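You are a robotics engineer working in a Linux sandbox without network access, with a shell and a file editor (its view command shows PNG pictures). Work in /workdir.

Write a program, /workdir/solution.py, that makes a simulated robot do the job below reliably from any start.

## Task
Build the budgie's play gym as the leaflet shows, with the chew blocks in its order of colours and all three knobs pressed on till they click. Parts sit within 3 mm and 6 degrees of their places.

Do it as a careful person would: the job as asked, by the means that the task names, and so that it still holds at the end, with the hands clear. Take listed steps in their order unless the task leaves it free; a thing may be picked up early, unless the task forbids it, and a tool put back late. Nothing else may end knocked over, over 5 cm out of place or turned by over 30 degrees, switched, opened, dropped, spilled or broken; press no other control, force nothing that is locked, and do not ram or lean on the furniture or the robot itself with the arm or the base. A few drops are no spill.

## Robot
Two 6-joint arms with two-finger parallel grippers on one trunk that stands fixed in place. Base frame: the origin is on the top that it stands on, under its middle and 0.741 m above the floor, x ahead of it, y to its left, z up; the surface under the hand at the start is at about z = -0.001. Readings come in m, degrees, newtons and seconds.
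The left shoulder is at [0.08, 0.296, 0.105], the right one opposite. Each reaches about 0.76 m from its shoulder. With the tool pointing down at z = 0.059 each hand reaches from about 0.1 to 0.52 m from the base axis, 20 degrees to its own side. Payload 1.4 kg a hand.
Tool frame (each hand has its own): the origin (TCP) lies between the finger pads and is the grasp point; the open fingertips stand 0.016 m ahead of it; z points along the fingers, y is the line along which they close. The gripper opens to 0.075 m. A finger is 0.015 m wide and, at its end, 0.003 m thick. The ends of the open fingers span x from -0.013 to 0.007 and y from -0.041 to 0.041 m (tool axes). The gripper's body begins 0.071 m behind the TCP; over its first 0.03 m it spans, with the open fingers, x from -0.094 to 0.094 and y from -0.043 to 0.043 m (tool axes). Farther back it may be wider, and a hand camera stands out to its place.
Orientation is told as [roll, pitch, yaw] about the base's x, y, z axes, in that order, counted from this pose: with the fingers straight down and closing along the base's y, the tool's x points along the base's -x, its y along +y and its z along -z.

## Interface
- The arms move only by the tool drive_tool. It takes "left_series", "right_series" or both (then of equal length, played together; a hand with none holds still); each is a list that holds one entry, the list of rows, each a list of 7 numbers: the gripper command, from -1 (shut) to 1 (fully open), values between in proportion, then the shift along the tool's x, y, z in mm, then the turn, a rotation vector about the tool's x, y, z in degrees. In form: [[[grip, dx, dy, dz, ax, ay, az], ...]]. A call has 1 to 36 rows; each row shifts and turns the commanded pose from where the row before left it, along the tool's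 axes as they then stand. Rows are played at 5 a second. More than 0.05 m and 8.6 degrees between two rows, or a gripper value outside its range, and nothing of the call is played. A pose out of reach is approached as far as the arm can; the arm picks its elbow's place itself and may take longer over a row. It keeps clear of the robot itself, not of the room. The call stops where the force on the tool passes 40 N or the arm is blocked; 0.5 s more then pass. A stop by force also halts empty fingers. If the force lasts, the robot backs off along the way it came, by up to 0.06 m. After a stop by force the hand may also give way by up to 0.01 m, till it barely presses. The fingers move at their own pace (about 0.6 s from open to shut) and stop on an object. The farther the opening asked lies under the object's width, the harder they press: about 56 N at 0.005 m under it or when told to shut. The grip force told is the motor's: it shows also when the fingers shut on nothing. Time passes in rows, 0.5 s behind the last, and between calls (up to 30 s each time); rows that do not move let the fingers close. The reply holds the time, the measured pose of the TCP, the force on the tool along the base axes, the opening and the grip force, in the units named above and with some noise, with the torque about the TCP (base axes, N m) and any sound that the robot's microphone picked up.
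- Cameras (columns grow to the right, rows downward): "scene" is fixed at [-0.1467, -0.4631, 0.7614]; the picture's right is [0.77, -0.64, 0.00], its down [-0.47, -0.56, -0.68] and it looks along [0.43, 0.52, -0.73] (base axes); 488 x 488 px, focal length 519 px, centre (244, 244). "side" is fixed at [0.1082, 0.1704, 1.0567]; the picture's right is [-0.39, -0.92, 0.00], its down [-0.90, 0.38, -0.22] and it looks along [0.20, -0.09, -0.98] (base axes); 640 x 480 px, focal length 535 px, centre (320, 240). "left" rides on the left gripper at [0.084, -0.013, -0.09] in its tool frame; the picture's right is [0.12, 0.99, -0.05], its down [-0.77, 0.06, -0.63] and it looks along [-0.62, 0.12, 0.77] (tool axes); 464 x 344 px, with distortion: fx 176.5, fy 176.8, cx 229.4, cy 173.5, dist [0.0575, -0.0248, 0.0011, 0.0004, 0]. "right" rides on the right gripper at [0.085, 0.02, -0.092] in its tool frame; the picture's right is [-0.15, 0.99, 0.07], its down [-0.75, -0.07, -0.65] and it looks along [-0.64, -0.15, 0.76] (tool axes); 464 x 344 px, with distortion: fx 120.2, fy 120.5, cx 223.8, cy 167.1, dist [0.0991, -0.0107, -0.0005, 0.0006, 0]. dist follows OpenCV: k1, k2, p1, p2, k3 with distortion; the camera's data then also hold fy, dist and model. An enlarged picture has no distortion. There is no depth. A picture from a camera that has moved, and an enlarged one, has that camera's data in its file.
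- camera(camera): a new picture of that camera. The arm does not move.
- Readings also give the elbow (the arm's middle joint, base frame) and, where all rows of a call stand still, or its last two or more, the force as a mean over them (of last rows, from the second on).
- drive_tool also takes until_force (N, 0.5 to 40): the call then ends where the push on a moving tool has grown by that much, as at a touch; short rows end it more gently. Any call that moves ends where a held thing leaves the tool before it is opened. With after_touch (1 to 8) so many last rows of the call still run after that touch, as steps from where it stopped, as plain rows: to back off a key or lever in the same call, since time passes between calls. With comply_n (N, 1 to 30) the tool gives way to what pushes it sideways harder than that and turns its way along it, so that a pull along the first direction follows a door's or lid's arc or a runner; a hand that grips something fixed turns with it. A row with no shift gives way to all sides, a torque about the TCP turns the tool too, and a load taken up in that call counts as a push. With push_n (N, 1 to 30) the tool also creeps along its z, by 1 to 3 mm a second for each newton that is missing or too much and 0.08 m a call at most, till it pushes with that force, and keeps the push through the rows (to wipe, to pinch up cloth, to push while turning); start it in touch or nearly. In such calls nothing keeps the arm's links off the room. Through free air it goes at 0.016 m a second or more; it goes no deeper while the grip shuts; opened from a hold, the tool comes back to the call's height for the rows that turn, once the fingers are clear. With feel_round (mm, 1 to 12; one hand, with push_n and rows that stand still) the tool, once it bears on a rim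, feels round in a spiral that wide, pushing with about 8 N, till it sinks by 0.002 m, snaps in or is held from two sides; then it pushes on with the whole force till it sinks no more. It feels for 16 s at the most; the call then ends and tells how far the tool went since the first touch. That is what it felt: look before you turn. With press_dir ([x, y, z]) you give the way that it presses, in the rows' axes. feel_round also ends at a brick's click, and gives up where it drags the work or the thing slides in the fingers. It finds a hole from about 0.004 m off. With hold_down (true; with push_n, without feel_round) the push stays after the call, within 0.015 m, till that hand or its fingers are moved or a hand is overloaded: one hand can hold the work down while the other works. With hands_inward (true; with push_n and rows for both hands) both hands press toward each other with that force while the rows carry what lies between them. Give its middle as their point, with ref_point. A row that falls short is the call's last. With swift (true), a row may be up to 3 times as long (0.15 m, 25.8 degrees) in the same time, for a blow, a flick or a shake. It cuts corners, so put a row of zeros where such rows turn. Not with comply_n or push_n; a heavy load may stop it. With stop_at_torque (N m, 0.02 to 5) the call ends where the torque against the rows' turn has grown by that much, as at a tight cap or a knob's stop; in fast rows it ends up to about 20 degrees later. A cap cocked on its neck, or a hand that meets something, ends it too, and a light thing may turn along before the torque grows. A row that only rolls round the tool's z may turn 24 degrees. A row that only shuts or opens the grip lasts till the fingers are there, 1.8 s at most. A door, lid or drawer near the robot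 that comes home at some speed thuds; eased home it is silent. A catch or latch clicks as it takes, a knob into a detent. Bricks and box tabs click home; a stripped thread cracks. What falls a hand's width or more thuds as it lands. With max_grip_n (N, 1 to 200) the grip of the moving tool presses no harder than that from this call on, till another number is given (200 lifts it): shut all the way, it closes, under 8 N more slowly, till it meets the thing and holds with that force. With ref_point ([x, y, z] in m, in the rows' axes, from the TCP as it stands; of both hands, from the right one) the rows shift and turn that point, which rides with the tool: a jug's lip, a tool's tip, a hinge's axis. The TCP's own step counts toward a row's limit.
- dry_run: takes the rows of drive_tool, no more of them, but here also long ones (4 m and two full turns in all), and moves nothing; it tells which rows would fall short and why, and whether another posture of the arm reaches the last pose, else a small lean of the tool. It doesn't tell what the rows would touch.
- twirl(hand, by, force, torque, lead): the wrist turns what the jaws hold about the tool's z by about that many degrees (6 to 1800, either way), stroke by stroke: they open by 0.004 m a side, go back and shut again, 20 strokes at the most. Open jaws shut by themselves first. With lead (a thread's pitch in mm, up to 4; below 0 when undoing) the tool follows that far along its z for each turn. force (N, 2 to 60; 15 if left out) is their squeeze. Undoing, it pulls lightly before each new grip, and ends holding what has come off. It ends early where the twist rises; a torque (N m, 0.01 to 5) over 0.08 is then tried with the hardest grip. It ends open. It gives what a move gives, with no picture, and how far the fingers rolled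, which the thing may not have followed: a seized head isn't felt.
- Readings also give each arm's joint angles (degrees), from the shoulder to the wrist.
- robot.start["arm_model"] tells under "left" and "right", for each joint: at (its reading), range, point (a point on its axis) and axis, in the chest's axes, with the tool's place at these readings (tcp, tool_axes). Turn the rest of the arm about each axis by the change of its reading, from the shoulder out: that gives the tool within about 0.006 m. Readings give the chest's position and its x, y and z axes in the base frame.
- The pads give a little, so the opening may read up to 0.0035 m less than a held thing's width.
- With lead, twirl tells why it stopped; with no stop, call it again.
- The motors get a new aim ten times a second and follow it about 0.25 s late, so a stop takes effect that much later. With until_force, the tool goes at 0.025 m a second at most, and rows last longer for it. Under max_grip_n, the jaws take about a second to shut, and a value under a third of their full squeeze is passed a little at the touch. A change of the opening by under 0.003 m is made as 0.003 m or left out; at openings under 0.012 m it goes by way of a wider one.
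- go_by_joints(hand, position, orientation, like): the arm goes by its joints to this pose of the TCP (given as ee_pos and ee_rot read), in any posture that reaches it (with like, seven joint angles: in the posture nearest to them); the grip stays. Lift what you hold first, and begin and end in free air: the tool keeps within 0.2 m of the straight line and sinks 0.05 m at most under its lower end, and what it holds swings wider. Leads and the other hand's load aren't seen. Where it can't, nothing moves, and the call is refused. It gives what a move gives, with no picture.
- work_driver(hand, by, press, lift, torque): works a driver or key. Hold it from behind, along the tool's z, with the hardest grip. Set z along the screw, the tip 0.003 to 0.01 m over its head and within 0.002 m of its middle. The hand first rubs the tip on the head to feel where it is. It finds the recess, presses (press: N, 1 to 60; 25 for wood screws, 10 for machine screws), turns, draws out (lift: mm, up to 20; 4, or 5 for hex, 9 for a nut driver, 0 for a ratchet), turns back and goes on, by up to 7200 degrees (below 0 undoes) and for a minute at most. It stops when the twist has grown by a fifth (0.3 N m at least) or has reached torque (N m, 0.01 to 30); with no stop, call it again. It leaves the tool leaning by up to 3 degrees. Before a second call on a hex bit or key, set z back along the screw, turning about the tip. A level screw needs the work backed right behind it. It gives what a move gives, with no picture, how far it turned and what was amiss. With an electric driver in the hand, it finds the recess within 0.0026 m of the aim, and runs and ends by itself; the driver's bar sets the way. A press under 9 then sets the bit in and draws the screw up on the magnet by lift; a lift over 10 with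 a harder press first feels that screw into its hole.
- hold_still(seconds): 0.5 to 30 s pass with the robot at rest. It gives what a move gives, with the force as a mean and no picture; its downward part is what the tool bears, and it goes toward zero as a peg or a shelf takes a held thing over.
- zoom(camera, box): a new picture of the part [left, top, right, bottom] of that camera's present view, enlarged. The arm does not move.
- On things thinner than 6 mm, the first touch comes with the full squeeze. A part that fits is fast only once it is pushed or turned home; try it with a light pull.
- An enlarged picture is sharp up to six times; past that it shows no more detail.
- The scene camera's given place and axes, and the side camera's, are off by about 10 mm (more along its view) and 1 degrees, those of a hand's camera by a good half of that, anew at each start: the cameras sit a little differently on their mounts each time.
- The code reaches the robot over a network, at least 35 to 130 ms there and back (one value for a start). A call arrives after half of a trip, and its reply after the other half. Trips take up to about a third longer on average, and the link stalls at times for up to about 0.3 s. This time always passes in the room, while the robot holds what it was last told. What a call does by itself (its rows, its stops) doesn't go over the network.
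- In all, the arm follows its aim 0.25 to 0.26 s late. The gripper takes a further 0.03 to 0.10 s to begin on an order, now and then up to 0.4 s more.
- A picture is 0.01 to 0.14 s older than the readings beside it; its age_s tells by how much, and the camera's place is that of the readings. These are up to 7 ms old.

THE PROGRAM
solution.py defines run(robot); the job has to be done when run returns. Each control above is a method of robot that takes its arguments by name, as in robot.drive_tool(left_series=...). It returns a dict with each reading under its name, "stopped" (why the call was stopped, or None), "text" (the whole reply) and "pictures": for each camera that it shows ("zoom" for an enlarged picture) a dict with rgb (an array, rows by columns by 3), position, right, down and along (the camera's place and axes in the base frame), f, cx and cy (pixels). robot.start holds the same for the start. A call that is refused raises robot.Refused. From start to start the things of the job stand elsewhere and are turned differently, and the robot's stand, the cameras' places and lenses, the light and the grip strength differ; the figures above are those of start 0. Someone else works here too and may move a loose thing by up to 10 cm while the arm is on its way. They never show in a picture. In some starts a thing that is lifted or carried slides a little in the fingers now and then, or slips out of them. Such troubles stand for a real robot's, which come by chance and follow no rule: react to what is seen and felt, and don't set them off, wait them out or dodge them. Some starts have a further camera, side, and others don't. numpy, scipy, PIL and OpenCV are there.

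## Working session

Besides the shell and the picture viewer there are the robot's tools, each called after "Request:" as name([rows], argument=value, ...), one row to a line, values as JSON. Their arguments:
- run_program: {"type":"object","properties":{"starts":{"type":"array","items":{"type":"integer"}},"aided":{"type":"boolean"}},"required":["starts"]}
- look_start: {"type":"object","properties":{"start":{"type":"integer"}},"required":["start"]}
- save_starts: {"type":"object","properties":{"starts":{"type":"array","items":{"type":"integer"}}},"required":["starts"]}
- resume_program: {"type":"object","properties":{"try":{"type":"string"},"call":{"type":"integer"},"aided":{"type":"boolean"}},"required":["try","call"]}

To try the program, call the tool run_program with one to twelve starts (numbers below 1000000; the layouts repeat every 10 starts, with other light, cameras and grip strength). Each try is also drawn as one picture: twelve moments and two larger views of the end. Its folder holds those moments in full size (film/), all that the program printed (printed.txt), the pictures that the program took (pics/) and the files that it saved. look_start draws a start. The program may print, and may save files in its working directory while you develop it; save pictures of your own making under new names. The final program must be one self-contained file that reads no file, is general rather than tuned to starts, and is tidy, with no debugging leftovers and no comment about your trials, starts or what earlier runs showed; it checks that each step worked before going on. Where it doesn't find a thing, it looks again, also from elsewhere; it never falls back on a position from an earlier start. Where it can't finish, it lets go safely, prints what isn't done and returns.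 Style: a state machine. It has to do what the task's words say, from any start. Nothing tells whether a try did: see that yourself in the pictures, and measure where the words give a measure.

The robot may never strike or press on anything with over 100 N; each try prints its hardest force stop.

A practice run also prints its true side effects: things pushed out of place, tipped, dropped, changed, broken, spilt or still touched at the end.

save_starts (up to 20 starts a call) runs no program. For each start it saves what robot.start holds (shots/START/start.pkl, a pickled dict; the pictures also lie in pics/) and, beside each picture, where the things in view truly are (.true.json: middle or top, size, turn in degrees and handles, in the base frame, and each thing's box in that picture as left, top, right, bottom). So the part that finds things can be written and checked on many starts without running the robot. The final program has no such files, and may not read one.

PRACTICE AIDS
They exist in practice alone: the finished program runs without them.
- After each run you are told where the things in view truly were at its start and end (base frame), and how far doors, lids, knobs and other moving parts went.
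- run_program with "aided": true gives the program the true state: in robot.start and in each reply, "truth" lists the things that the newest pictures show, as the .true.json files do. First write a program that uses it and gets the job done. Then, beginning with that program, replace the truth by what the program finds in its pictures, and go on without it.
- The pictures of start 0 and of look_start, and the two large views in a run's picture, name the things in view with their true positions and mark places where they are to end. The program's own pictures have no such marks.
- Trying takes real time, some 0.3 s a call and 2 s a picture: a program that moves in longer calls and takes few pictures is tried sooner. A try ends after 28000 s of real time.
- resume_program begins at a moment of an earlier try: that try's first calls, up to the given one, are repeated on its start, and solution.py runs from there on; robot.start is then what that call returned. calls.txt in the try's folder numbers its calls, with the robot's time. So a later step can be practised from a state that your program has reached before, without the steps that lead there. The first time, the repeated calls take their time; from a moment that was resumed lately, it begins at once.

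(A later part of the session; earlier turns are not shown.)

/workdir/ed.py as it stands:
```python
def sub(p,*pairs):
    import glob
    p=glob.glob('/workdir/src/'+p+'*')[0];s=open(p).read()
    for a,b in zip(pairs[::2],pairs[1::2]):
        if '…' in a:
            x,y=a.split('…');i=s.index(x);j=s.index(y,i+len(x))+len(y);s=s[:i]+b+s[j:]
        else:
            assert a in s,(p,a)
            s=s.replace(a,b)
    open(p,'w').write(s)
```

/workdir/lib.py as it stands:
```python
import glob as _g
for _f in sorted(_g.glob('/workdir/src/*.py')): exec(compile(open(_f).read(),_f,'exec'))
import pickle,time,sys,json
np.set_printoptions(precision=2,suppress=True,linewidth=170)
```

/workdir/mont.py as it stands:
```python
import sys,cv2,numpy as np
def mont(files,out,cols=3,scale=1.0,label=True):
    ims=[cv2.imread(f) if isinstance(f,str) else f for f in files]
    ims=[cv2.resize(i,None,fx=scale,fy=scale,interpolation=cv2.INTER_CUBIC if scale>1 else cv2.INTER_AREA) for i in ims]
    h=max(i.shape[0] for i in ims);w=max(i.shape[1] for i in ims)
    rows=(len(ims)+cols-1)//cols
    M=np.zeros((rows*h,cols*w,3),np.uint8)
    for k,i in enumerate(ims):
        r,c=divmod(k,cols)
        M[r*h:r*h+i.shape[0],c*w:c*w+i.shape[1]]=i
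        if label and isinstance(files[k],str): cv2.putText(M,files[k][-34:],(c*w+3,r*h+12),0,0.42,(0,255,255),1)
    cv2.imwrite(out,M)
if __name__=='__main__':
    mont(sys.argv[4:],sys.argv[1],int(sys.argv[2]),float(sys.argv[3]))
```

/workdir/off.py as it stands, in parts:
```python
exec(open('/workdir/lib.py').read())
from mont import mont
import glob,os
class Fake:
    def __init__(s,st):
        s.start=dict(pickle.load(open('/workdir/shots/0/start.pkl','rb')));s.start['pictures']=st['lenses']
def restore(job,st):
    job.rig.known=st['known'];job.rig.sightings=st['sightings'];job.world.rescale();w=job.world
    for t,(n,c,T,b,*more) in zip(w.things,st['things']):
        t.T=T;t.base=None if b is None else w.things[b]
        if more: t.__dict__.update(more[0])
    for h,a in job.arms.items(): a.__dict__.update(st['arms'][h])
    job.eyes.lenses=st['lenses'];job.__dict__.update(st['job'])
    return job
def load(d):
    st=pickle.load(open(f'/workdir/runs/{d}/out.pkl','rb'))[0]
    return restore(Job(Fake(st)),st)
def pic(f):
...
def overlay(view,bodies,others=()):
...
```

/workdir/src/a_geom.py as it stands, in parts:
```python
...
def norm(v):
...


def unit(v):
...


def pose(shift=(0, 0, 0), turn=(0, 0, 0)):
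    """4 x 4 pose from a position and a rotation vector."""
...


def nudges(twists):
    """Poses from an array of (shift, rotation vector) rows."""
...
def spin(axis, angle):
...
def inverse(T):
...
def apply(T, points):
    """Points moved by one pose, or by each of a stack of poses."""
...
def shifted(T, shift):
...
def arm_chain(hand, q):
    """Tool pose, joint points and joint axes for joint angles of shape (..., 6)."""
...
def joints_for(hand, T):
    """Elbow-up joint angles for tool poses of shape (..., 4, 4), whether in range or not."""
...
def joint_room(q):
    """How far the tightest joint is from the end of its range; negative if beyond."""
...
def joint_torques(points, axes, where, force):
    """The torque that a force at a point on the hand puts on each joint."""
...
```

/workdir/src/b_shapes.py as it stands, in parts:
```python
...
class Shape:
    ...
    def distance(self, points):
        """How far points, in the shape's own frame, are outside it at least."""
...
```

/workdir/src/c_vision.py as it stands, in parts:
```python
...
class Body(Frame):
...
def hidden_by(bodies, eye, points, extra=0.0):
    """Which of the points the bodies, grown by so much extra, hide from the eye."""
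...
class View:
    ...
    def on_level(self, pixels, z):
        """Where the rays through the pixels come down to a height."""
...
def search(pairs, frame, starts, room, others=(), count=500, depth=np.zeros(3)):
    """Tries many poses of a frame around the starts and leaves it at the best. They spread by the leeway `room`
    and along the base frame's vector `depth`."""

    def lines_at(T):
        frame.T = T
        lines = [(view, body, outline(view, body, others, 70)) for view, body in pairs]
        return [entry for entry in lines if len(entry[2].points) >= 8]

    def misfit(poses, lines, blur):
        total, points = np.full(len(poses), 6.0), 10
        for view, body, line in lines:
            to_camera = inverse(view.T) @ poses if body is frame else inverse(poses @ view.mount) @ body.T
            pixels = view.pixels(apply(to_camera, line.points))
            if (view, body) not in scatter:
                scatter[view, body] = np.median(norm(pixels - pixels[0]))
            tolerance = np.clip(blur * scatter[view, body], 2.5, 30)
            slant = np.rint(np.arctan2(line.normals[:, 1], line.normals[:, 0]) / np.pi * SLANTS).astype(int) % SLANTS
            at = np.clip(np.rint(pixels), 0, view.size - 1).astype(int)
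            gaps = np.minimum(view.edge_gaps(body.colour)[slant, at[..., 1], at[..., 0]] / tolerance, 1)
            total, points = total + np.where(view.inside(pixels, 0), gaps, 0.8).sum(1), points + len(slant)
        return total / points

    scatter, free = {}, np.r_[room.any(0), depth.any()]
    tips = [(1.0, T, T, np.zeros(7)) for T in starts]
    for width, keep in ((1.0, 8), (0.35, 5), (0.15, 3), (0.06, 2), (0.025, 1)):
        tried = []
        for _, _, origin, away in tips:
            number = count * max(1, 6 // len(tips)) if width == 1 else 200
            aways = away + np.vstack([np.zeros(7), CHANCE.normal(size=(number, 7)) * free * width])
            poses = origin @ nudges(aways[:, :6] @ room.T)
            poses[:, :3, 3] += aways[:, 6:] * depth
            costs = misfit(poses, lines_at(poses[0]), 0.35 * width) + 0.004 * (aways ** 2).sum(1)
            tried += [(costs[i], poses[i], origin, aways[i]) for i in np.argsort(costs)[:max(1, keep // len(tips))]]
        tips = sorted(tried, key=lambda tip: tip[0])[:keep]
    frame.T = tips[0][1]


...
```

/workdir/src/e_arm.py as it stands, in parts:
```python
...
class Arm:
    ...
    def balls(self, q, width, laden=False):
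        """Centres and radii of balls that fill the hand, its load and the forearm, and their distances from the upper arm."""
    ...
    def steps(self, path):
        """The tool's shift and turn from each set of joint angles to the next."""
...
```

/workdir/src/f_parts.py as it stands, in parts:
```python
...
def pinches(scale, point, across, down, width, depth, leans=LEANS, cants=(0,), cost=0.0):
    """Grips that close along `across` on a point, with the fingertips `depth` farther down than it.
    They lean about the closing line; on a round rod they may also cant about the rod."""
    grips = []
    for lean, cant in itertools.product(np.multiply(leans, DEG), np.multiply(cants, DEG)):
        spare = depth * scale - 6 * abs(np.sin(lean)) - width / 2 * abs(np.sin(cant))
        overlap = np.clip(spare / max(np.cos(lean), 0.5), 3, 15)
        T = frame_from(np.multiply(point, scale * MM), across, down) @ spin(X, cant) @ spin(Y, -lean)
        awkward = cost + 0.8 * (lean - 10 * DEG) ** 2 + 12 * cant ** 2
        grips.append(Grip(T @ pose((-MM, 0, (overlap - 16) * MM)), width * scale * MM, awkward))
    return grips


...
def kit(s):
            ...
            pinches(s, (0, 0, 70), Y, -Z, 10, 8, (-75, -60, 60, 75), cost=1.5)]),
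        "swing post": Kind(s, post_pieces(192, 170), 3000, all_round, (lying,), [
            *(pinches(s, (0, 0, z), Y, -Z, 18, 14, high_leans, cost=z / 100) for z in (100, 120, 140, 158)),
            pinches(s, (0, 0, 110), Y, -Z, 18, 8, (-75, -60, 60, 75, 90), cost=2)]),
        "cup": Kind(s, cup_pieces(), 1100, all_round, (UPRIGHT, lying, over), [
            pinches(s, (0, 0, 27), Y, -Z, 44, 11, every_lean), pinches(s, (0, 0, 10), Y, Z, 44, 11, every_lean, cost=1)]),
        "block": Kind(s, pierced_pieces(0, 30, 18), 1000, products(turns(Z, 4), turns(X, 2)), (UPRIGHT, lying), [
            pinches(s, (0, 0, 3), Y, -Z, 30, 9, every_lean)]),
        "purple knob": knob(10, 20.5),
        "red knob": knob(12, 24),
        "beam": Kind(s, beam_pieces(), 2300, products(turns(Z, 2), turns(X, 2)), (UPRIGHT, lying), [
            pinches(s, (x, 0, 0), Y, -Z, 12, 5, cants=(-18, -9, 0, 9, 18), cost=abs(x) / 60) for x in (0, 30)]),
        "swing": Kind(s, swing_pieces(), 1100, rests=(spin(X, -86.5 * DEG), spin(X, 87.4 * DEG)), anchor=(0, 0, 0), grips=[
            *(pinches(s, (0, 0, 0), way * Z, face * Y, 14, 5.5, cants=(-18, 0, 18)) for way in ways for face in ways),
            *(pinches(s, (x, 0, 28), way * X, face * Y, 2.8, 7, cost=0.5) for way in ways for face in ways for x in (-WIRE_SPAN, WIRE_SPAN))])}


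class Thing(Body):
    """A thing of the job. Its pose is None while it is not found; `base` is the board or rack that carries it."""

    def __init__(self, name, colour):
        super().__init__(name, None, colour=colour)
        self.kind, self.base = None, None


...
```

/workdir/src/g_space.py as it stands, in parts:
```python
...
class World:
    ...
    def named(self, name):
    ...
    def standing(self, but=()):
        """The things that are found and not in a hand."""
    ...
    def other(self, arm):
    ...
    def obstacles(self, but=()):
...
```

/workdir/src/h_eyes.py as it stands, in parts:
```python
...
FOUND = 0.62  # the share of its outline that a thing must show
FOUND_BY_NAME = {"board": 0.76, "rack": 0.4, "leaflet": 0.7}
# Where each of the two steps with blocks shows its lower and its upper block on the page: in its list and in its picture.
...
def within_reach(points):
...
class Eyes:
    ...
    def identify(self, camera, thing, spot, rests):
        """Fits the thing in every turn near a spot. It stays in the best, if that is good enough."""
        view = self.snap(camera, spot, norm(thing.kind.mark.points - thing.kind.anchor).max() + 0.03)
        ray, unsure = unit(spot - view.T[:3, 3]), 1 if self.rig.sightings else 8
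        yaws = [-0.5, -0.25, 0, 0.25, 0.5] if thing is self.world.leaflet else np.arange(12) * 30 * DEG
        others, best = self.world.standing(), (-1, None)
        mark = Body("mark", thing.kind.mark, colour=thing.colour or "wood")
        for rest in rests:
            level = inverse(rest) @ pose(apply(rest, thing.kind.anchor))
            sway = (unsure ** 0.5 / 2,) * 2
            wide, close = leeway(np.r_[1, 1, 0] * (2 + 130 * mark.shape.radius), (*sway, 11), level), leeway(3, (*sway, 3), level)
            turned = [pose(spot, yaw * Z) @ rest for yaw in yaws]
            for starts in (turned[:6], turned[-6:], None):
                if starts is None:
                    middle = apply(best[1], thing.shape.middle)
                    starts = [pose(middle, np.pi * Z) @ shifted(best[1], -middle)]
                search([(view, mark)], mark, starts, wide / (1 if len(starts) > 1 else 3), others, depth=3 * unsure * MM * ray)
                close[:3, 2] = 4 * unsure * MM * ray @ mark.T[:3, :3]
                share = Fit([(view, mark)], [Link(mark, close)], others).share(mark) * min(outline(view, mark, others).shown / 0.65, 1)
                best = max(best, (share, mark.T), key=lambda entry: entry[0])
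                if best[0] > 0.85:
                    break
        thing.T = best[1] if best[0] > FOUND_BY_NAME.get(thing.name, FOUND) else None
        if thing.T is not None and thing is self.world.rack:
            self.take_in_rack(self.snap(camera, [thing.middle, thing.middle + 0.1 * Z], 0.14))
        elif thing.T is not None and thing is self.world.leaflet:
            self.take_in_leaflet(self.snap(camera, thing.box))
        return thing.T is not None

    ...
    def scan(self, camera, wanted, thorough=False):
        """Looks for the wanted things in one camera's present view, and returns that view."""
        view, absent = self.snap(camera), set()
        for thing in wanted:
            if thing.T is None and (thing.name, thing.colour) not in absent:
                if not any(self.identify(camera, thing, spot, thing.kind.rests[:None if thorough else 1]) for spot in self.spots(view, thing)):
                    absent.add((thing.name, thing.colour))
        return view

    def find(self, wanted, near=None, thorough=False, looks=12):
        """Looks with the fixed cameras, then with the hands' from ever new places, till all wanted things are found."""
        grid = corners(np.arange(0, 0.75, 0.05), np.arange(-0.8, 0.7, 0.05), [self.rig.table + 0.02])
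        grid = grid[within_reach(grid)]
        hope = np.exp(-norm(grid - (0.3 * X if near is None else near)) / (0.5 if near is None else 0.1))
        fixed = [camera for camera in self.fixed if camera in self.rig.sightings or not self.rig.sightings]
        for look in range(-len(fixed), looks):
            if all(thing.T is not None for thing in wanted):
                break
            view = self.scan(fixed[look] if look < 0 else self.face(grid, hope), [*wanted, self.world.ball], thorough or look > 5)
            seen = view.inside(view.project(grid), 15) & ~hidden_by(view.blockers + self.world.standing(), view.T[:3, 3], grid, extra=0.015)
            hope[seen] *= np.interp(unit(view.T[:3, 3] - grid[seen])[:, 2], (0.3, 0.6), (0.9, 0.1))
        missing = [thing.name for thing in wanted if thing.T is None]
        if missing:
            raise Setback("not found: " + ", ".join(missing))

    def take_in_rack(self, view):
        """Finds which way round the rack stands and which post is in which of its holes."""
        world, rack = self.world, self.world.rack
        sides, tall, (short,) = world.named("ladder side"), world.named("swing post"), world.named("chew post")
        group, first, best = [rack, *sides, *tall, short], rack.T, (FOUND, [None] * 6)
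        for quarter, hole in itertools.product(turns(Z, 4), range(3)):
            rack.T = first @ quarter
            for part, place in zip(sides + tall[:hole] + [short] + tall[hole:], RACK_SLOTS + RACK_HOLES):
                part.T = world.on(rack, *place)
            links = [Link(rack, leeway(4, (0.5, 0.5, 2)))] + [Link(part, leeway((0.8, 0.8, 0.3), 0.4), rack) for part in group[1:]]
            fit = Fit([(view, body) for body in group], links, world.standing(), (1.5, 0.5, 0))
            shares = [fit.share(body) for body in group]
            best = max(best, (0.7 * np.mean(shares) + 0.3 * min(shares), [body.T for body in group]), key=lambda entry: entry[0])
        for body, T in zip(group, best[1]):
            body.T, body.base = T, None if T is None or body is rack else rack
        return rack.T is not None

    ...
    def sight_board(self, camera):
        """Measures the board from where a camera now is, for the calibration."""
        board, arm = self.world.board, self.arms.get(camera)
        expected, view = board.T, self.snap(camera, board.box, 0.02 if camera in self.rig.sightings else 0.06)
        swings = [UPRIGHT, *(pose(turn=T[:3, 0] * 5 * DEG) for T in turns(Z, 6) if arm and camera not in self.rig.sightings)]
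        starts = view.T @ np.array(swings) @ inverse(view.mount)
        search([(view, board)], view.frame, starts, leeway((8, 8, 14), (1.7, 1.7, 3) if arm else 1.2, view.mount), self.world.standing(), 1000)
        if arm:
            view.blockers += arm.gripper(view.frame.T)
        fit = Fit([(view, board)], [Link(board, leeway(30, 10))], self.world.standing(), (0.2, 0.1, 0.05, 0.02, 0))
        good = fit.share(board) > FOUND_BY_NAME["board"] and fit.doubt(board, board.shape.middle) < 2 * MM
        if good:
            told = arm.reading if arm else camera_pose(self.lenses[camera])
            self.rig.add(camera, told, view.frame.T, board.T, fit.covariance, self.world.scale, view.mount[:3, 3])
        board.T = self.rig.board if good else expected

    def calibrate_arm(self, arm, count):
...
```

View /workdir/v/a.png

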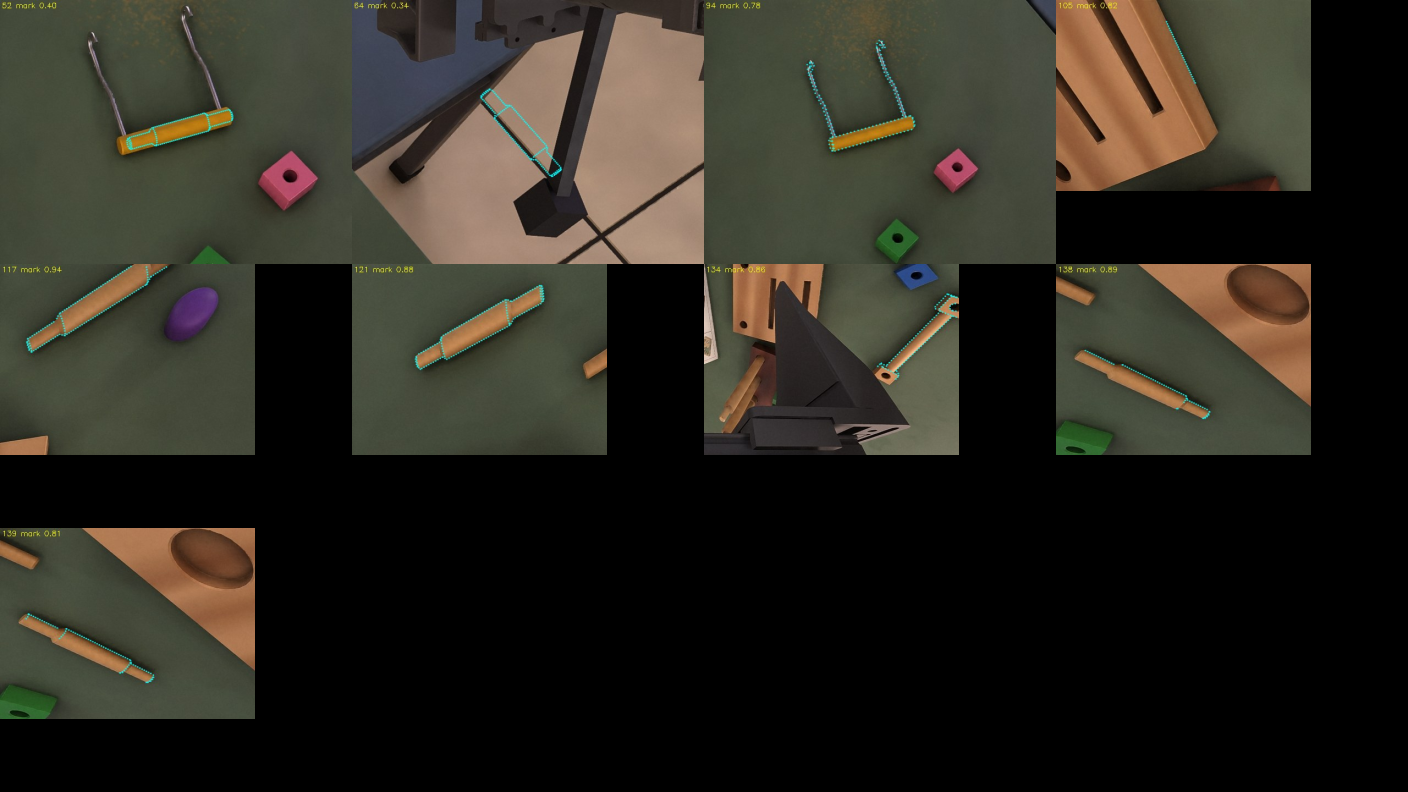

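```bash
cd /workdir && python3 - <<'E'
from ed import sub
sub('h',
"    def spots(self…cv2.CC_STAT_AREA] > 8]\n",
'''    def spots(self, view, thing, on_board):
        """Places where the picture shows a patch of the thing's colour and size that nothing known accounts for."""
        mask, eye, board = view.mask(thing.colour or "wood").copy(), view.T[:3, 3], self.world.board
        rows, columns = mask.nonzero()
        height = apply(thing.kind.rests[0], thing.kind.anchor)[2]
        ground = view.on_level(np.c_[columns, rows], self.rig.table + min(height, 0.02))
        known = self.world.standing([thing] if thing.colour in ("wood", "rack", None) else [thing, board])
        taken = ~within_reach(ground) | (ground[:, 0] < (0.3 if thing is self.world.leaflet else -1))
        taken[~taken] = hidden_by(known + view.blockers, eye, ground[~taken], extra=5 * MM)
        mask[rows[taken], columns[taken]] = 0
        _, _, stats, middles = cv2.connectedComponentsWithStats(cv2.morphologyEx(mask, cv2.MORPH_CLOSE, np.ones((3, 3), np.uint8)))
        areas, places = stats[1:, cv2.CC_STAT_AREA], view.on_level(middles[1:], self.rig.table + height)
        sizes = np.log(areas * (apply(inverse(view.T), places)[:, 2] / view.f) ** 2 * (unit(places - eye) @ view.T[:3, 2]) / thing.kind.patch)
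        likely = (sizes > -1.9) & (sizes < 1.3) & (areas > 8) & (unit(eye - places)[:, 2] > STEEP * (thing in self.world.parts))
        for i in [i for i in np.argsort(np.abs(sizes)) if likely[i]][:6]:
            raised = view.on_level(middles[1 + i], self.rig.table + board.shape.high[2] + height) - height * Z
            if on_board and board.shape.distance(apply(inverse(board.T), raised)) < 4 * MM:
                yield raised
            yield places[i] - height * Z
''',
'FOUND_BY_NAME =','STEEP = 0.48  # the sine of the flattest line of sight along which a part is looked for\nFOUND_BY_NAME =',
'''        if thing.T is not None and thing is self.world.rack:''',
'''        if thing.T is not None and any(other.name == thing.name and other.colour == thing.colour
                                       and norm(other.middle - thing.middle) < 0.016 for other in others):
            thing.T = None
        if thing.T is not None and thing is self.world.rack:''',
"                if not any(self.identify(camera, thing, spot, thing.kind.rests[:None if thorough else 1]) for spot in self.spots(view, thing)):",
"                spots = self.spots(view, thing, thorough and thing in self.world.parts)\n                if not any(self.identify(camera, thing, spot, thing.kind.rests[:None if thorough else 1]) for spot in spots):",
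"(0.3, 0.6), (0.9, 0.1))","(STEEP - 0.05, STEEP + 0.15), (0.9, 0.1))",
"        board.T = self.rig.board if good else expected\n",
"""        board.T = expected
        for thing in self.world.standing() if good else ():
            thing.T = self.rig.board @ inverse(expected) @ thing.T
""")
sub('c',
'''    """Tries many poses of a frame around the starts and leaves it at the best. They spread by the leeway `room`
    and along the base frame's vector `depth`."""

    def lines_at(T):
        frame.T = T
''','''    """Tries many poses of a frame around the starts and leaves it at the best. They spread by the leeway `room`
    and along the base frame's vector `depth`. Unless it is the camera's frame, the bodies move along with it."""

    def move_to(T):
        frame.T = T
        for body, seat in seats.items():
            body.T = T @ seat

    def lines_at(T):
        move_to(T)
''',
"inverse(view.T) @ poses if body is frame else","inverse(view.T) @ poses @ seats[body] if seats else",
"    scatter, free =","    seats = {body: inverse(frame.T) @ body.T for view, body in pairs if view.frame is not frame}\n    scatter, free =",
"    frame.T = tips[0][1]\n","    move_to(tips[0][1])\n")
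sub('h','mark = Body("mark", thing.kind.mark, colour=thing.colour or "wood")','mark = Body("mark", thing.kind.mark, UPRIGHT, thing.colour or "wood")')
sub('f',
"            *(pinches(s, (0, 0, 0), way * Z…WIRE_SPAN))])}",
"""            pinches(s, (x, 0, 0), way * Z, face * Y, 14, 5.5, (-20, 0, 15, 30), (-22, 0, 22), abs(x) / 60)
            for way in ways for face in ways for x in (-20, 0, 20)])}""",
"12 * cant ** 2","8 * cant ** 2",
'''`base` is the board or rack that carries it."""''','''`base` is the board or rack that carries it,
    and `seat` tells how it sits there."""''',
"self.kind, self.base = None, None","self.kind, self.base, self.seat = None, None, None")
E
cat > src/i_plan.py <<'E'


# ---------------------------------------------------------------- the leaflet's steps

KNOB_PUSH = 28


@dataclass
class Berth:
    """Where a part is taken from or put. Each way lists the part's poses from there out into free air."""
    ways: np.ndarray
    costs: np.ndarray = 0.0
    push: float = 0.0
    hosts: list = field(default_factory=list)


def lifts(poses, *rises):
    return np.stack([shifted(poses, rise * Z) for rise in rises], 1)


@dataclass(eq=False)
class Place:
    """A place in the finished gym, in nominal millimetres on the board. A part first meets its hosts when it is
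    `depth` over it; each host comes with the point on it that the place lies over."""
    name: str
    at: tuple
    depth: float
    hosts: list = field(default_factory=list)
    colour: str = None
    part: Thing = None

    def takes(self, part):
        return part.name == self.name and self.colour in (None, part.colour)


def leaflet_places(colours):
    """All places, in the order of the leaflet's steps."""
    sides = [Place("ladder side", (*slot, 18), 12) for slot in SLOTS]
    rungs = [Place("rung", (SLOTS[0][0] + x, np.mean(SLOTS, 0)[1], 11.5 + top), 11, [(side, (x, 0, top)) for side in sides]) for x, top in NOTCHES]
    chew_post, cup = Place("chew post", (*CHEW_HOLE, 6), 24), Place("cup", (*CUP_HOLE, 18), 12)
    blocks = [Place("block", (*CHEW_HOLE, 49 + 18 * i), 82.5 - 18 * i, [(chew_post, (0, 0, 116))], colour) for i, colour in enumerate(colours)]
    purple_knob = Place("purple knob", (*CHEW_HOLE, 112), 10.5, blocks[0].hosts)
    posts = [Place("swing post", (*hole, 6), 24) for hole in POST_HOLES]
    beam = Place("beam", (*np.mean(POST_HOLES, 0), 182), 22, [(post, (0, 0, 190)) for post in posts])
    red_knobs = [Place("red knob", (*post.at[:2], 188), 10, [(post, (0, 0, 190))]) for post in posts]
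    swing = Place("swing", (*beam.at[:2], 180 - HOOK_HEIGHT), 0, [(beam, (0, 0, 0))])
    return [*sides, *rungs, chew_post, cup, *blocks, purple_knob, *posts, beam, *red_knobs, swing]


def goal_of(world, place):
    """The pose that a part has in its place, following the hosts as they stand."""
    T = world.on(world.board, *place.at) @ (spin(X, np.pi / 2) if place.name == "rung" else UPRIGHT)
    if place.hosts:
        points = np.array([world.on(host.part, *point)[:3, 3] for host, point in place.hosts])
        feet = np.array([world.on(world.board, *host.at)[:3, 3] for host, _ in place.hosts])
        T[:3, :3] = spin(Z, np.cross(unit(feet[-1] - feet[0]), unit(points[-1] - points[0]))[2])[:3, :3] @ T[:3, :3]
        T[:2, 3] = points[:, :2].mean(0)
    return T


def hooking_berth(goal, scale):
    """The ways to hang the swing: held out to one side, its hooks go round the beam, then it is let down."""
    to_hooks = pose((HOOK_HEIGHT + 2) * scale * MM * Z)
    round_the_beam = ((0, 2), (0, 19), (21, 19), (21, 2), (12, -22))
    angles = [(side * first, side * last) for side in (1, -1) for first in (50, 58, 66, 76) for last in (10, 20, 30, 40, 50)]
    ways = [[goal @ to_hooks @ spin(X, -angle * DEG) @ pose(np.r_[0, shift] * scale * MM) @ inverse(to_hooks)
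             for angle, shift in ((last, (0, 0)), ((first + last) / 2, (0, 2)), *((first, shift) for shift in round_the_beam))]
            for first, last in angles]
    return Berth(np.array(ways), np.array([(last / 18) ** 2 for _, last in angles]))


# ---------------------------------------------------------------- planning grips

STANDOFF = 0.03
PICK_SLACK, RELEASE_SLACK = 0.014, 0.008


@dataclass
class Plan:
    cost: float
    arm: Arm = None
    part: Thing = None
    grip: Grip = None
    hold: np.ndarray = None
    stopover: np.ndarray = None


def leaning_on(hand, q, point, force):
    """The change of the commanded joints that makes a resting hand press with a force at a point."""
    _, points, axes = arm_chain(hand, q)
    return joint_torques(points, axes, point, force) / STIFFNESS


class Planner:
    def __init__(self, world):
        self.world = world

    def berth_at(self, part, T):
        return Berth(lifts(T @ part.kind.symmetries, 0, 0.03))

    def berth_in(self, place, part):
        goal, depth = goal_of(self.world, place), place.depth * self.world.scale * MM
        if place.name == "swing":
            return hooking_berth(goal, self.world.scale)
        ways = lifts(goal @ part.kind.symmetries, 0, depth, depth + 0.02)
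        return Berth(ways, push=KNOB_PUSH * ("knob" in place.name), hosts=[host.part for host, _ in place.hosts])

    def rate(self, arm, part, berth, holds, widths, slack):
        """What it costs to move the part along each of the berth's ways (columns) with each hold (rows)."""
        tools = (berth.ways.swapaxes(0, 1)[:, :, None] @ inverse(holds)).reshape(berth.ways.shape[1], -1, 4, 4)
        placed, widths = np.repeat(berth.ways[:, 0], len(holds), 0), np.tile(widths, len(berth.ways))
        q = joints_for(arm.hand, np.array([tools[0] @ pose(-STANDOFF * Z), *tools]))
        costs, live = np.full(len(widths), np.inf), np.flatnonzero((joint_room(q).min(0) > -3 * DEG) & (tools[0, :, 2, 2] < 0.1))
        if len(live):
            q, widths = q[:, live], widths[live]
            pressing = q[1] + leaning_on(arm.hand, q[1], tools[0, live, :3, 3], -berth.push * Z)
            room = arm.room(np.array([*q, pressing])).min(0) / DEG
            openings = widths + slack * (np.arange(len(q)) < 2)[:, None]
            gaps, heights = self.world.gaps(arm, q.reshape(-1, 6), openings.ravel(), self.world.obstacles([part]))
            centres, radii, _ = arm.balls(q[1], widths + 2 * PICK_SLACK)
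            gap = np.min([*gaps.reshape(len(q), -1), *heights.reshape(len(q), -1) + 5 * MM,
                          (part.shape.distance(apply(inverse(placed[live]), centres)) - radii).min(1)], 0)
            costs[live] = np.where((room > 1) & (gap > 0.5 * MM), 3 * np.exp(-np.abs(room) / 6) + 6 * np.exp(-np.abs(gap) / (3 * MM))
                                   + 0.8 * q[1, :, 4] ** 2 + 0.15 * q[1, :, 5] ** 2 + np.exp((30 - q[1, :, 2] / DEG) / 20), np.inf)
        return costs.reshape(len(berth.ways), -1).T + berth.costs

    def table(self, part, berth, slack):
        """For each arm, the cost of each grip on each of the berth's ways."""
        holds, widths = inverse(np.array([grip.T for grip in part.kind.grips])), np.array([grip.width for grip in part.kind.grips])
        return np.array([self.rate(arm, part, berth, holds, widths, slack) for arm in self.world.arms.values()])

    def plan(self, part, berth, shun):
        """The cheapest way to get a part to its berth: at once, or by way of a free place on the table.
        Chance adds up to `shun` to each grip's cost, so that a grip that failed isn't tried over and over."""
        start = self.berth_at(part, part.T)
        own = np.array([grip.cost for grip in part.kind.grips])
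        picks = self.table(part, start, PICK_SLACK) + own[:, None]
        picks += CHANCE.uniform(0, shun, picks.shape[:2])[..., None] + CHANCE.uniform(0, shun, picks.shape)
        puts = self.table(part, berth, RELEASE_SLACK).min(2)

        def best(onward, stopover=None):
            total = picks + onward[..., None]
            a, g, k = np.unravel_index(total.argmin(), total.shape)
            grip = part.kind.grips[g]
            return Plan(total[a, g, k], self.world.arms[HANDS[a]], part, grip, inverse(start.ways[k, 0] @ grip.T) @ part.T, stopover)

        plans = [best(puts)]
        if plans[0].cost > 6 + (puts + own).min() and np.isfinite(picks).any():
            for T in self.free_places(part):
                there = self.table(part, self.berth_at(part, T), PICK_SLACK).min(2)
                plans.append(best(there + 3 + min((there + own + puts).min(), 40 - 10 * T[2, :3] @ berth.ways[0, 0, 2, :3]), T))
                if len(plans) > 12 and min(plan.cost for plan in plans) < 6 + len(plans) / 3:
                    break
        return min(plans, key=lambda plan: plan.cost)

    def free_places(self, part, count=60):
        """Poses in which the part could lie on the table, well clear of everything."""
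        spots = np.c_[CHANCE.uniform(0.12, 0.52, 3000), CHANCE.normal(0, 0.16, 3000), np.full(3000, self.world.rig.table)]
        poses = nudges(np.c_[spots, np.outer(CHANCE.uniform(-np.pi, np.pi, 3000), Z)])
        rests = [T for T in part.kind.rests if T[2, 2] > -0.5]
        poses = poses @ np.array(rests)[np.maximum(CHANCE.integers(-1, len(rests), 3000), 0)]
        points = apply(poses, part.shape.skin[::1 + len(part.shape.skin) // 30])
        gaps = np.min([body.shape.distance(apply(inverse(body.T), points)).min(1) for body in self.world.obstacles([part])], 0)
        return poses[gaps > 0.025][:count]
E
cat > plantest.py <<'E'
from off import *
import sys,time,pickle
np.set_printoptions(precision=1,suppress=True,linewidth=170)
for n in sys.argv[1:]:
    job=load(n if '_' in n else '016_start'+n);w=job.world;P=Planner(w);print('==',n)
    places=leaflet_places(job.order);out=[]
    for pl in places:
        t=time.process_time()
        cands=[p for p in w.parts if pl.takes(p) and p.base is not w.board]
        if all(p.T is None for p in cands): part=cands[0];txt='unknown'
        else:
            txt=''
            for hop in range(3):
                plan=min((P.plan(p,P.berth_in(pl,p),0) for p in cands if p.T is not None),key=lambda p:p.cost);part=plan.part
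                tool=part.T@inverse(plan.hold)
                txt+='%s %.1f t%.0f'%(plan.arm.hand[0],plan.cost,np.arccos(-tool[2,2])/DEG)
                if plan.stopover is None: break
                txt+=' VIA ';part.T=plan.stopover;part.base=None
            b=P.berth_in(pl,part);c=P.rate(plan.arm,part,b,plan.hold[None],np.array([plan.grip.width]),RELEASE_SLACK)[0];k=c.argmin()
            tool=b.ways[k,0]@inverse(plan.hold)
            txt+='>%.1f t%.0f'%(c[k],np.arccos(-tool[2,2])/DEG)+(' way%d'%k if pl.name=='swing' else '')
        part.T=goal_of(w,pl);part.base=w.board;pl.part=part
        out.append('%s: %s (%.0fs)'%(pl.name.split()[-1] if 'knob' not in pl.name else pl.name[0]+'knob',txt,time.process_time()-t))
    print(' | '.join(out))
E
sed -i 's/^import glob,os/import glob,os,pickle,json,sys,time/' off.py
export OMP_NUM_THREADS=1 OPENBLAS_NUM_THREADS=1; (python3 plantest.py 130 > o1 2>&1 &  python3 plantest.py 131 > o2 2>&1; wait); cat o1 o2
```

```text
/workdir/plantest.py:21: RuntimeWarning: invalid value encountered in arccos
  txt+='>%.1f t%.0f'%(c[k],np.arccos(-tool[2,2])/DEG)+(' way%d'%k if pl.name=='swing' else '')
== 130
side: l 2.6 t0>0.9 tnan (0s) | side: l 4.0 t0>0.7 t0 (0s) | rung: l 2.8 t20>2.2 t20 (2s) | rung: l 3.4 t20>2.3 t20 (1s) | rung: r 2.6 t20>0.8 t48 (0s) | post: l 1.4 t30>0.1 t30 (1s) | cup: r 1.6 t30>1.4 t30 (0s) | block: r 1.0 t40>0.5 t40 (0s) | block: r 2.2 t29>1.8 t30 (0s) | block: r 8.8 t16>3.5 t15 (1s) | block: r 2.3 t30>1.8 t30 (0s) | pknob: l 3.9 t40>1.8 t40 (0s) | post: l 1.8 t40>0.1 t40 (1s) | post: l 1.8 t40>0.1 t40 (1s) | beam: l 10.9 t15 VIA r 3.4 t41>1.0 t41 (2s) | rknob: l 3.0 t40>2.0 t40 (0s) | rknob: l 4.8 t40>2.0 t40 (0s) | swing: r 10.7 t15 VIA l 5.9 t24>2.2 t59 way0 (4s)
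== 131
side: r 1.4 t20>0.6 t20 (0s) | side: r 5.0 t30>1.0 t30 (0s) | rung: r 1.8 t10>1.1 t18 (1s) | rung: r 2.3 t20>0.8 t36 (1s) | rung: r 2.3 t1>0.9 t15 (0s) | post: r 2.0 t50>0.1 t50 (1s) | cup: r 48.7 t50 VIA r 10.2 t15 VIA r 4.2 t47>2.5 t45 (13s) | block: r 1.9 t20>1.3 t20 (0s) | block: r 2.1 t21>1.8 t20 (0s) | block: r 2.2 t20>1.8 t20 (0s) | block: r 6.3 t29>2.9 t30 (0s) | pknob: r 2.5 t20>2.1 t20 (0s) | post: r 1.8 t50>0.1 t50 (1s) | post: r 2.1 t50>0.1 t50 (1s) | beam: r 2.6 t18>0.8 t18 (0s) | rknob: r 2.7 t30>2.0 t30 (0s) | rknob: r 3.4 t30>2.1 t30 (0s) | swing: r 7.4 t30>4.9 t64 way2 (2s)
```

```bash
cd /workdir && sed -i 's/np.arccos(-tool\[2,2\])/np.arccos(-.99999*tool[2,2])/' plantest.py; export OMP_NUM_THREADS=1 OPENBLAS_NUM_THREADS=1; (python3 plantest.py 132 133 134 135 > o1 2>&1 &  python3 plantest.py 136 137 138 139 > o2 2>&1; wait); cat o1 o2 | sed 's/ ([0-4]s)//g'
```

```text
== 132
side: l 1.1 t10>0.5 t10 | side: l 2.4 t10>0.5 t10 | rung: l 2.3 t18>1.1 t31 | rung: l 2.1 t25>0.7 t36 | rung: l 4.0 t32>0.4 t10 | post: l 1.8 t50>0.1 t50 | cup: r 1.6 t20>1.5 t20 | block: r 1.2 t40>0.3 t40 | block: r 2.0 t20>1.7 t20 | block: r 1.9 t20>1.7 t20 | block: r 4.0 t15>3.1 t15 | pknob: l 2.3 t30>1.9 t30 | post: l 1.8 t30>0.1 t30 | post: l 1.8 t30>0.1 t30 | beam: l 3.9 t18>1.3 t18 | rknob: r 2.9 t40>2.0 t40 | rknob: l 3.2 t40>2.0 t40 | swing: r 8.4 t29>6.0 t56 way8
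== 133
side: l 1.1 t20>0.6 t20 | side: l 2.7 t30>0.6 t30 | rung: l 2.0 t20>0.8 t25 | rung: l 2.3 t25>0.8 t36 | rung: r 2.5 t20>0.6 t48 | post: l 1.5 t40>0.1 t40 | cup: l 1.5 t20>1.3 t20 | block: r 4.4 t40>0.7 t40 | block: r 2.9 t20>1.8 t20 | block: r 2.3 t20>1.8 t20 | block: r 2.6 t29>1.8 t30 | pknob: l 2.5 t40>1.7 t40 | post: l 1.9 t40>0.1 t40 | post: l 1.9 t40>0.1 t40 | beam: l 3.4 t27>1.4 t27 | rknob: l 2.5 t40>1.8 t40 | rknob: r 2.6 t40>1.9 t40 | swing: r 7.3 t30>5.6 t56 way8
== 134
side: l 1.4 t20>1.0 t20 | side: l 4.8 t20>1.1 t20 | rung: l 1.7 t20>1.0 t25 | rung: l 1.6 t20>0.9 t36 | rung: l 0.9 t20>0.2 t20 | post: l 1.2 t50>0.1 t50 | cup: r 1.6 t30>1.3 t30 | block: l 0.8 t40>0.3 t40 | block: l 2.1 t20>1.7 t20 | block: r 2.4 t40>1.7 t40 | block: r 2.3 t30>1.8 t30 | pknob: l 2.4 t40>1.8 t40 | post: l 1.9 t40>0.1 t40 | post: l 2.0 t60>0.1 t60 | beam: l 8.3 t23>1.8 t23 | rknob: l 3.1 t40>1.8 t40 | rknob: l 6.8 t50>1.7 t50 | swing: r 9.9 t15 VIA l 5.0 t20>3.5 t71 way11 (5s)
== 135
side: l 2.4 t0>0.4 t0 | side: l 7.9 t30 VIA l 1.0 t0>0.2 t0 | rung: r 2.2 t20>1.6 t20 | rung: r 2.4 t20>1.6 t20 | rung: l 1.6 t21>0.6 t20 | post: l 2.0 t30>0.2 t30 | cup: r 2.7 t40>1.7 t40 | block: r 8.0 t40 VIA l 2.5 t30>1.9 t30 | block: r 2.2 t10>2.1 t10 | block: r 2.0 t20>1.7 t20 | block: r 2.1 t20>1.7 t20 | pknob: r 2.4 t40>1.9 t40 | post: l 1.8 t40>0.1 t40 | post: l 1.9 t40>0.1 t40 | beam: l 2.8 t29>0.6 t30 | rknob: r 2.7 t40>1.9 t40 | rknob: r 2.8 t40>1.9 t40 | swing: r 11.0 t4 VIA l 5.7 t4>3.8 t70 way1 (6s)
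== 136
side: l 5.2 t0 VIA r 0.4 t20>0.3 t20 | side: r 6.2 t30 VIA r 0.9 t0>0.2 t0 | rung: r 1.6 t20>1.1 t25 | rung: r 2.0 t20>1.1 t25 | rung: r 1.3 t10>0.5 t10 | post: r 1.9 t40>0.1 t40 | cup: r 1.5 t20>1.4 t20 | block: l inf t30>inf t30 | block: r 3.5 t1>2.8 t0 | block: r 6.4 t10>1.8 t10 | block: r 2.1 t10>1.8 t10 | pknob: r 2.1 t20>1.9 t20 | post: r 1.8 t40>0.1 t40 | post: r 2.0 t60>0.1 t60 | beam: r 9.8 t40 VIA r 2.6 t40>1.4 t40 | rknob: r 2.8 t40>1.8 t40 | rknob: r 2.8 t30>2.0 t30 | swing: r 5.8 t21>4.0 t71 way6
== 137
side: l 0.9 t20>0.5 t20 | side: l 1.8 t10>0.4 t10 | rung: l 1.5 t19>0.9 t36 | rung: l 2.0 t20>0.7 t36 | rung: r 1.5 t20>0.6 t62 | post: l 1.8 t30>0.1 t30 | cup: l 1.5 t30>1.3 t30 | block: l 1.1 t40>0.5 t40 | block: l inf t30>inf t30 | block: l 3.4 t40>1.9 t40 | block: l 2.3 t30>1.9 t30 | pknob: r 2.2 t30>1.9 t30 | post: l 1.8 t30>0.1 t30 | post: l 1.8 t40>0.1 t40 | beam: l 4.1 t17>1.5 t18 | rknob: l 2.7 t30>2.2 t30 | rknob: l 3.5 t30>2.4 t30 | swing: r 12.2 t15 VIA l 7.0 t4>5.0 t60 way2 (6s)
== 138
side: l 1.2 t10>0.9 t10 | side: l 2.8 t0>0.5 t0 | rung: l 1.8 t10>1.0 t18 | rung: l 2.1 t20>0.8 t36 | rung: l 1.0 t20>0.2 t20 | post: l 1.9 t30>0.1 t30 | cup: l 3.2 t30>2.2 t30 | block: l inf t30>inf t30 | block: r 2.2 t30>1.8 t30 | block: r 2.1 t30>1.8 t30 | block: r 2.9 t30>1.8 t30 | pknob: l 2.4 t30>1.9 t30 | post: l 1.8 t30>0.2 t30 | post: l 1.8 t30>0.2 t30 | beam: l 4.5 t18>2.1 t18 | rknob: l 2.9 t40>2.0 t40 | rknob: l 3.1 t40>2.0 t40 | swing: r 8.2 t30>6.3 t56 way3
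== 139
side: l 1.9 t40>1.2 t40 | side: l 1.7 t20>0.7 t20 | rung: r 2.4 t20>1.8 t25 | rung: unknown | rung: unknown | post: l 1.6 t30>0.2 t30 | cup: r 1.6 t20>1.3 t20 | block: r 5.2 t10 VIA l 1.3 t40>0.4 t40 | block: r 3.2 t20>2.6 t20 | block: r 3.0 t20>2.6 t20 | block: r 3.1 t20>2.6 t20 | pknob: r 3.2 t20>2.5 t20 | post: r 2.0 t60>0.1 t60 | post: l 1.9 t40>0.2 t40 | beam: r 2.9 t20>1.6 t20 | rknob: r 3.4 t39>1.9 t40 | rknob: r 3.4 t40>2.7 t40 | swing: r 12.4 t15 VIA l 4.7 t4>2.9 t70 way1 (6s)
```

```bash
cd /workdir && cat > diag.py <<'E'
from off import *
np.set_printoptions(precision=1,suppress=True,linewidth=170)
def free_scan(job,part,hand,top=8,slack=PICK_SLACK,cants=(0,),z=3,width=30,depth=9):
    w=job.world;arm=job.arms[hand];rows=[]
    print(part.name,part.colour,part.T[:3,3]*1e3,'yaw %.0f'%(np.arctan2(part.T[1,0],part.T[0,0])/DEG),'table %.1f'%(job.rig.table*1e3),'r %.3f'%norm((part.T[:3,3]-ARM_BASE[hand])[:2]))
    for lean in range(-45,61,5):
      for cant in cants:
        g=pinches(w.scale,(0,0,z),Y,-Z,width,depth,(lean,),(cant,))[0]
        tools=part.T@part.kind.symmetries@g.T
        q=joints_for(hand,np.array([tools,tools@pose(-STANDOFF*Z),shifted(tools,.03*Z)]))
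        room=arm.room(q)/DEG
        for k in range(len(tools)):
            if room[0,k]<-4: continue
            own,h=w.gaps(arm,q[:,k],g.width+slack,[])
            ob=min(((w.gaps(arm,q[:,k],g.width+slack,[b])[0].min(),b.name) for b in w.obstacles([part])))
            rows.append((min(room[:,k].min(),own.min()*1e3,ob[0]*1e3,h.min()*1e3+5),lean,cant,k,room[:,k],own*1e3,'%.1f %s'%(ob[0]*1e3,ob[1] if ob[0]<own.min() else ''),'h %.1f'%(h.min()*1e3),q[0,k]/DEG))
    for r in sorted(rows,key=lambda r:-r[0])[:top]: print('  %.1f'%r[0],*r[1:])
if __name__=='__main__':
    for n,c,h in((136,'orange','right'),(137,'blue','right'),(138,'orange','right'),(130,'green','right')):
        job=load('016_start%d'%n);free_scan(job,[p for p in job.world.named('block') if p.colour==c][0],h,5)
    job=load('016_start131');free_scan(job,job.world.named('cup')[0],'right',5,z=27,width=44,depth=11)
E
python3 diag.py; python3 mont.py v/a.png 2 1.0 shots/136/pics/000_scene.png shots/137/pics/000_scene.png shots/138/pics/000_scene.png shots/131/pics/000_scene.png
```

```text
block orange [ 631.5 -516.3    2.4] yaw 110 table -6.0 r 0.611
  8.0 45 0 6 [25.8 31.1 18.9] [40. 40. 40.] 13.5 swing h 3.0 [-27.   60.8  45.6  39.2 -31.  -37.1]
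  -3.5 50 0 6 [36.3 41.3 31.6] [40. 40. 40.] 2.0 swing h -8.5 [-28.1  56.5  56.5  28.3 -34.6 -35.5]
  -6.2 40 0 6 [ 9.5 16.5 -6.2] [40. 40. 40.] 22.5 swing h 2.9 [-26.   68.8  27.6  53.2 -27.4 -38.3]
  -11.1 50 0 4 [23.4 27.4 16.5] [40. 40. 40.] -11.1 leaflet h -8.7 [-12.3  63.5  42.   41.9  40.5  45.5]
  -15.8 55 0 6 [44.5 45.1 41. ] [40. 40. 40.] -4.8 swing h -20.8 [-29.   53.7  64.9  18.1 -38.1 -33.4]
block blue [ 17.  -81.4  10.3] yaw 114 table -0.5 r 0.223
  -14.8 -45 0 2 [-1.6 -6.  -1.6] [-14.8  -7.1 -14.8] -14.8  h -14.4 [140.4  17.4 133.4  53.   39.9 -55. ]
  -14.8 -40 0 2 [ 0.3 -3.8  0.4] [-14.8  -8.  -14.8] -14.8  h -4.9 [138.6  13.  134.6  51.5  36.4 -59.3]
  -14.9 -35 0 2 [ 2.5 -1.3  2.6] [-14.9  -8.9 -14.9] -14.9  h 4.0 [136.4   8.8 135.5  50.4  32.6 -63.5]
  -15.1 -30 0 2 [5.1 1.7 5.2] [-15.1  -9.8 -15.1] -15.1  h 4.9 [133.9   5.1 136.2  49.6  28.6 -67.6]
  -17.2 -25 0 2 [8.  5.  8.1] [-17.2 -10.7 -17.2] -17.2  h 4.9 [131.1   1.7 136.7  49.2  24.4 -71.5]
block orange [ 542.9 -134.2    8.9] yaw 16 table -0.3 r 0.511
  5.3 45 0 0 [71.7 67.8 75. ] [40. 40. 40.] 5.3 leaflet h 4.0 [ 19.7  27.8 103.9   3.4   2.7   2.4]
  0.5 40 0 0 [75.6 73.  69.6] [40. 40. 40.] 0.5 leaflet h 4.0 [19.5 30.3 96.9 12.8  2.4  2.6]
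  -4.0 50 0 0 [65.3 60.8 68.3] [40. 40. 40.] 7.9 leaflet h -9.0 [ 19.8  26.  110.3  -6.1   2.9   2.3]
  -6.7 35 0 0 [66.2 63.3 60.2] [40. 40. 40.] -6.7 leaflet h 3.9 [19.4 33.6 89.3 22.2  2.1  2.7]
  -10.4 30 0 0 [56.6 53.6 50.6] [40. 40. 40.] -10.4 leaflet h 3.9 [19.3 37.6 80.8 31.7  1.8  2.7]
block green [ 184.3 -314.9   11.6] yaw 161 table 0.1 r 0.125
  0.6 -15 0 6 [29.4 21.6 21.1] [0.6 6.2 1.6] 0.6  h 5.4 [ 24.4 -12.8 144.7  59.1  11.  -45.5]
  0.2 -35 0 6 [25.5 17.8 17.3] [0.2 1.7 3.2] 0.2  h 4.3 [ 34.3   8.2 138.3  63.5  20.1 -31.3]
  -1.2 -20 0 6 [28.9 20.9 20.3] [-1.2  6.6  4.8] -1.2  h 5.4 [ 27.5  -7.8 143.3  59.9  13.8 -41.6]
  -1.3 -10 0 6 [28.2 22.1 21.7] [ 3.4  1.6 -1.3] -1.3  h 5.4 [ 20.8 -17.5 146.1  58.5   7.9 -49.7]
  -1.4 -30 0 6 [26.8 19.  18.4] [-1.4  4.9  7.3] -1.4  h 5.4 [ 32.4   2.8 140.   62.1  18.3 -34.5]
cup white [ 386.8 -718.6   32.8] yaw -131 table 0.9 r 0.531
```

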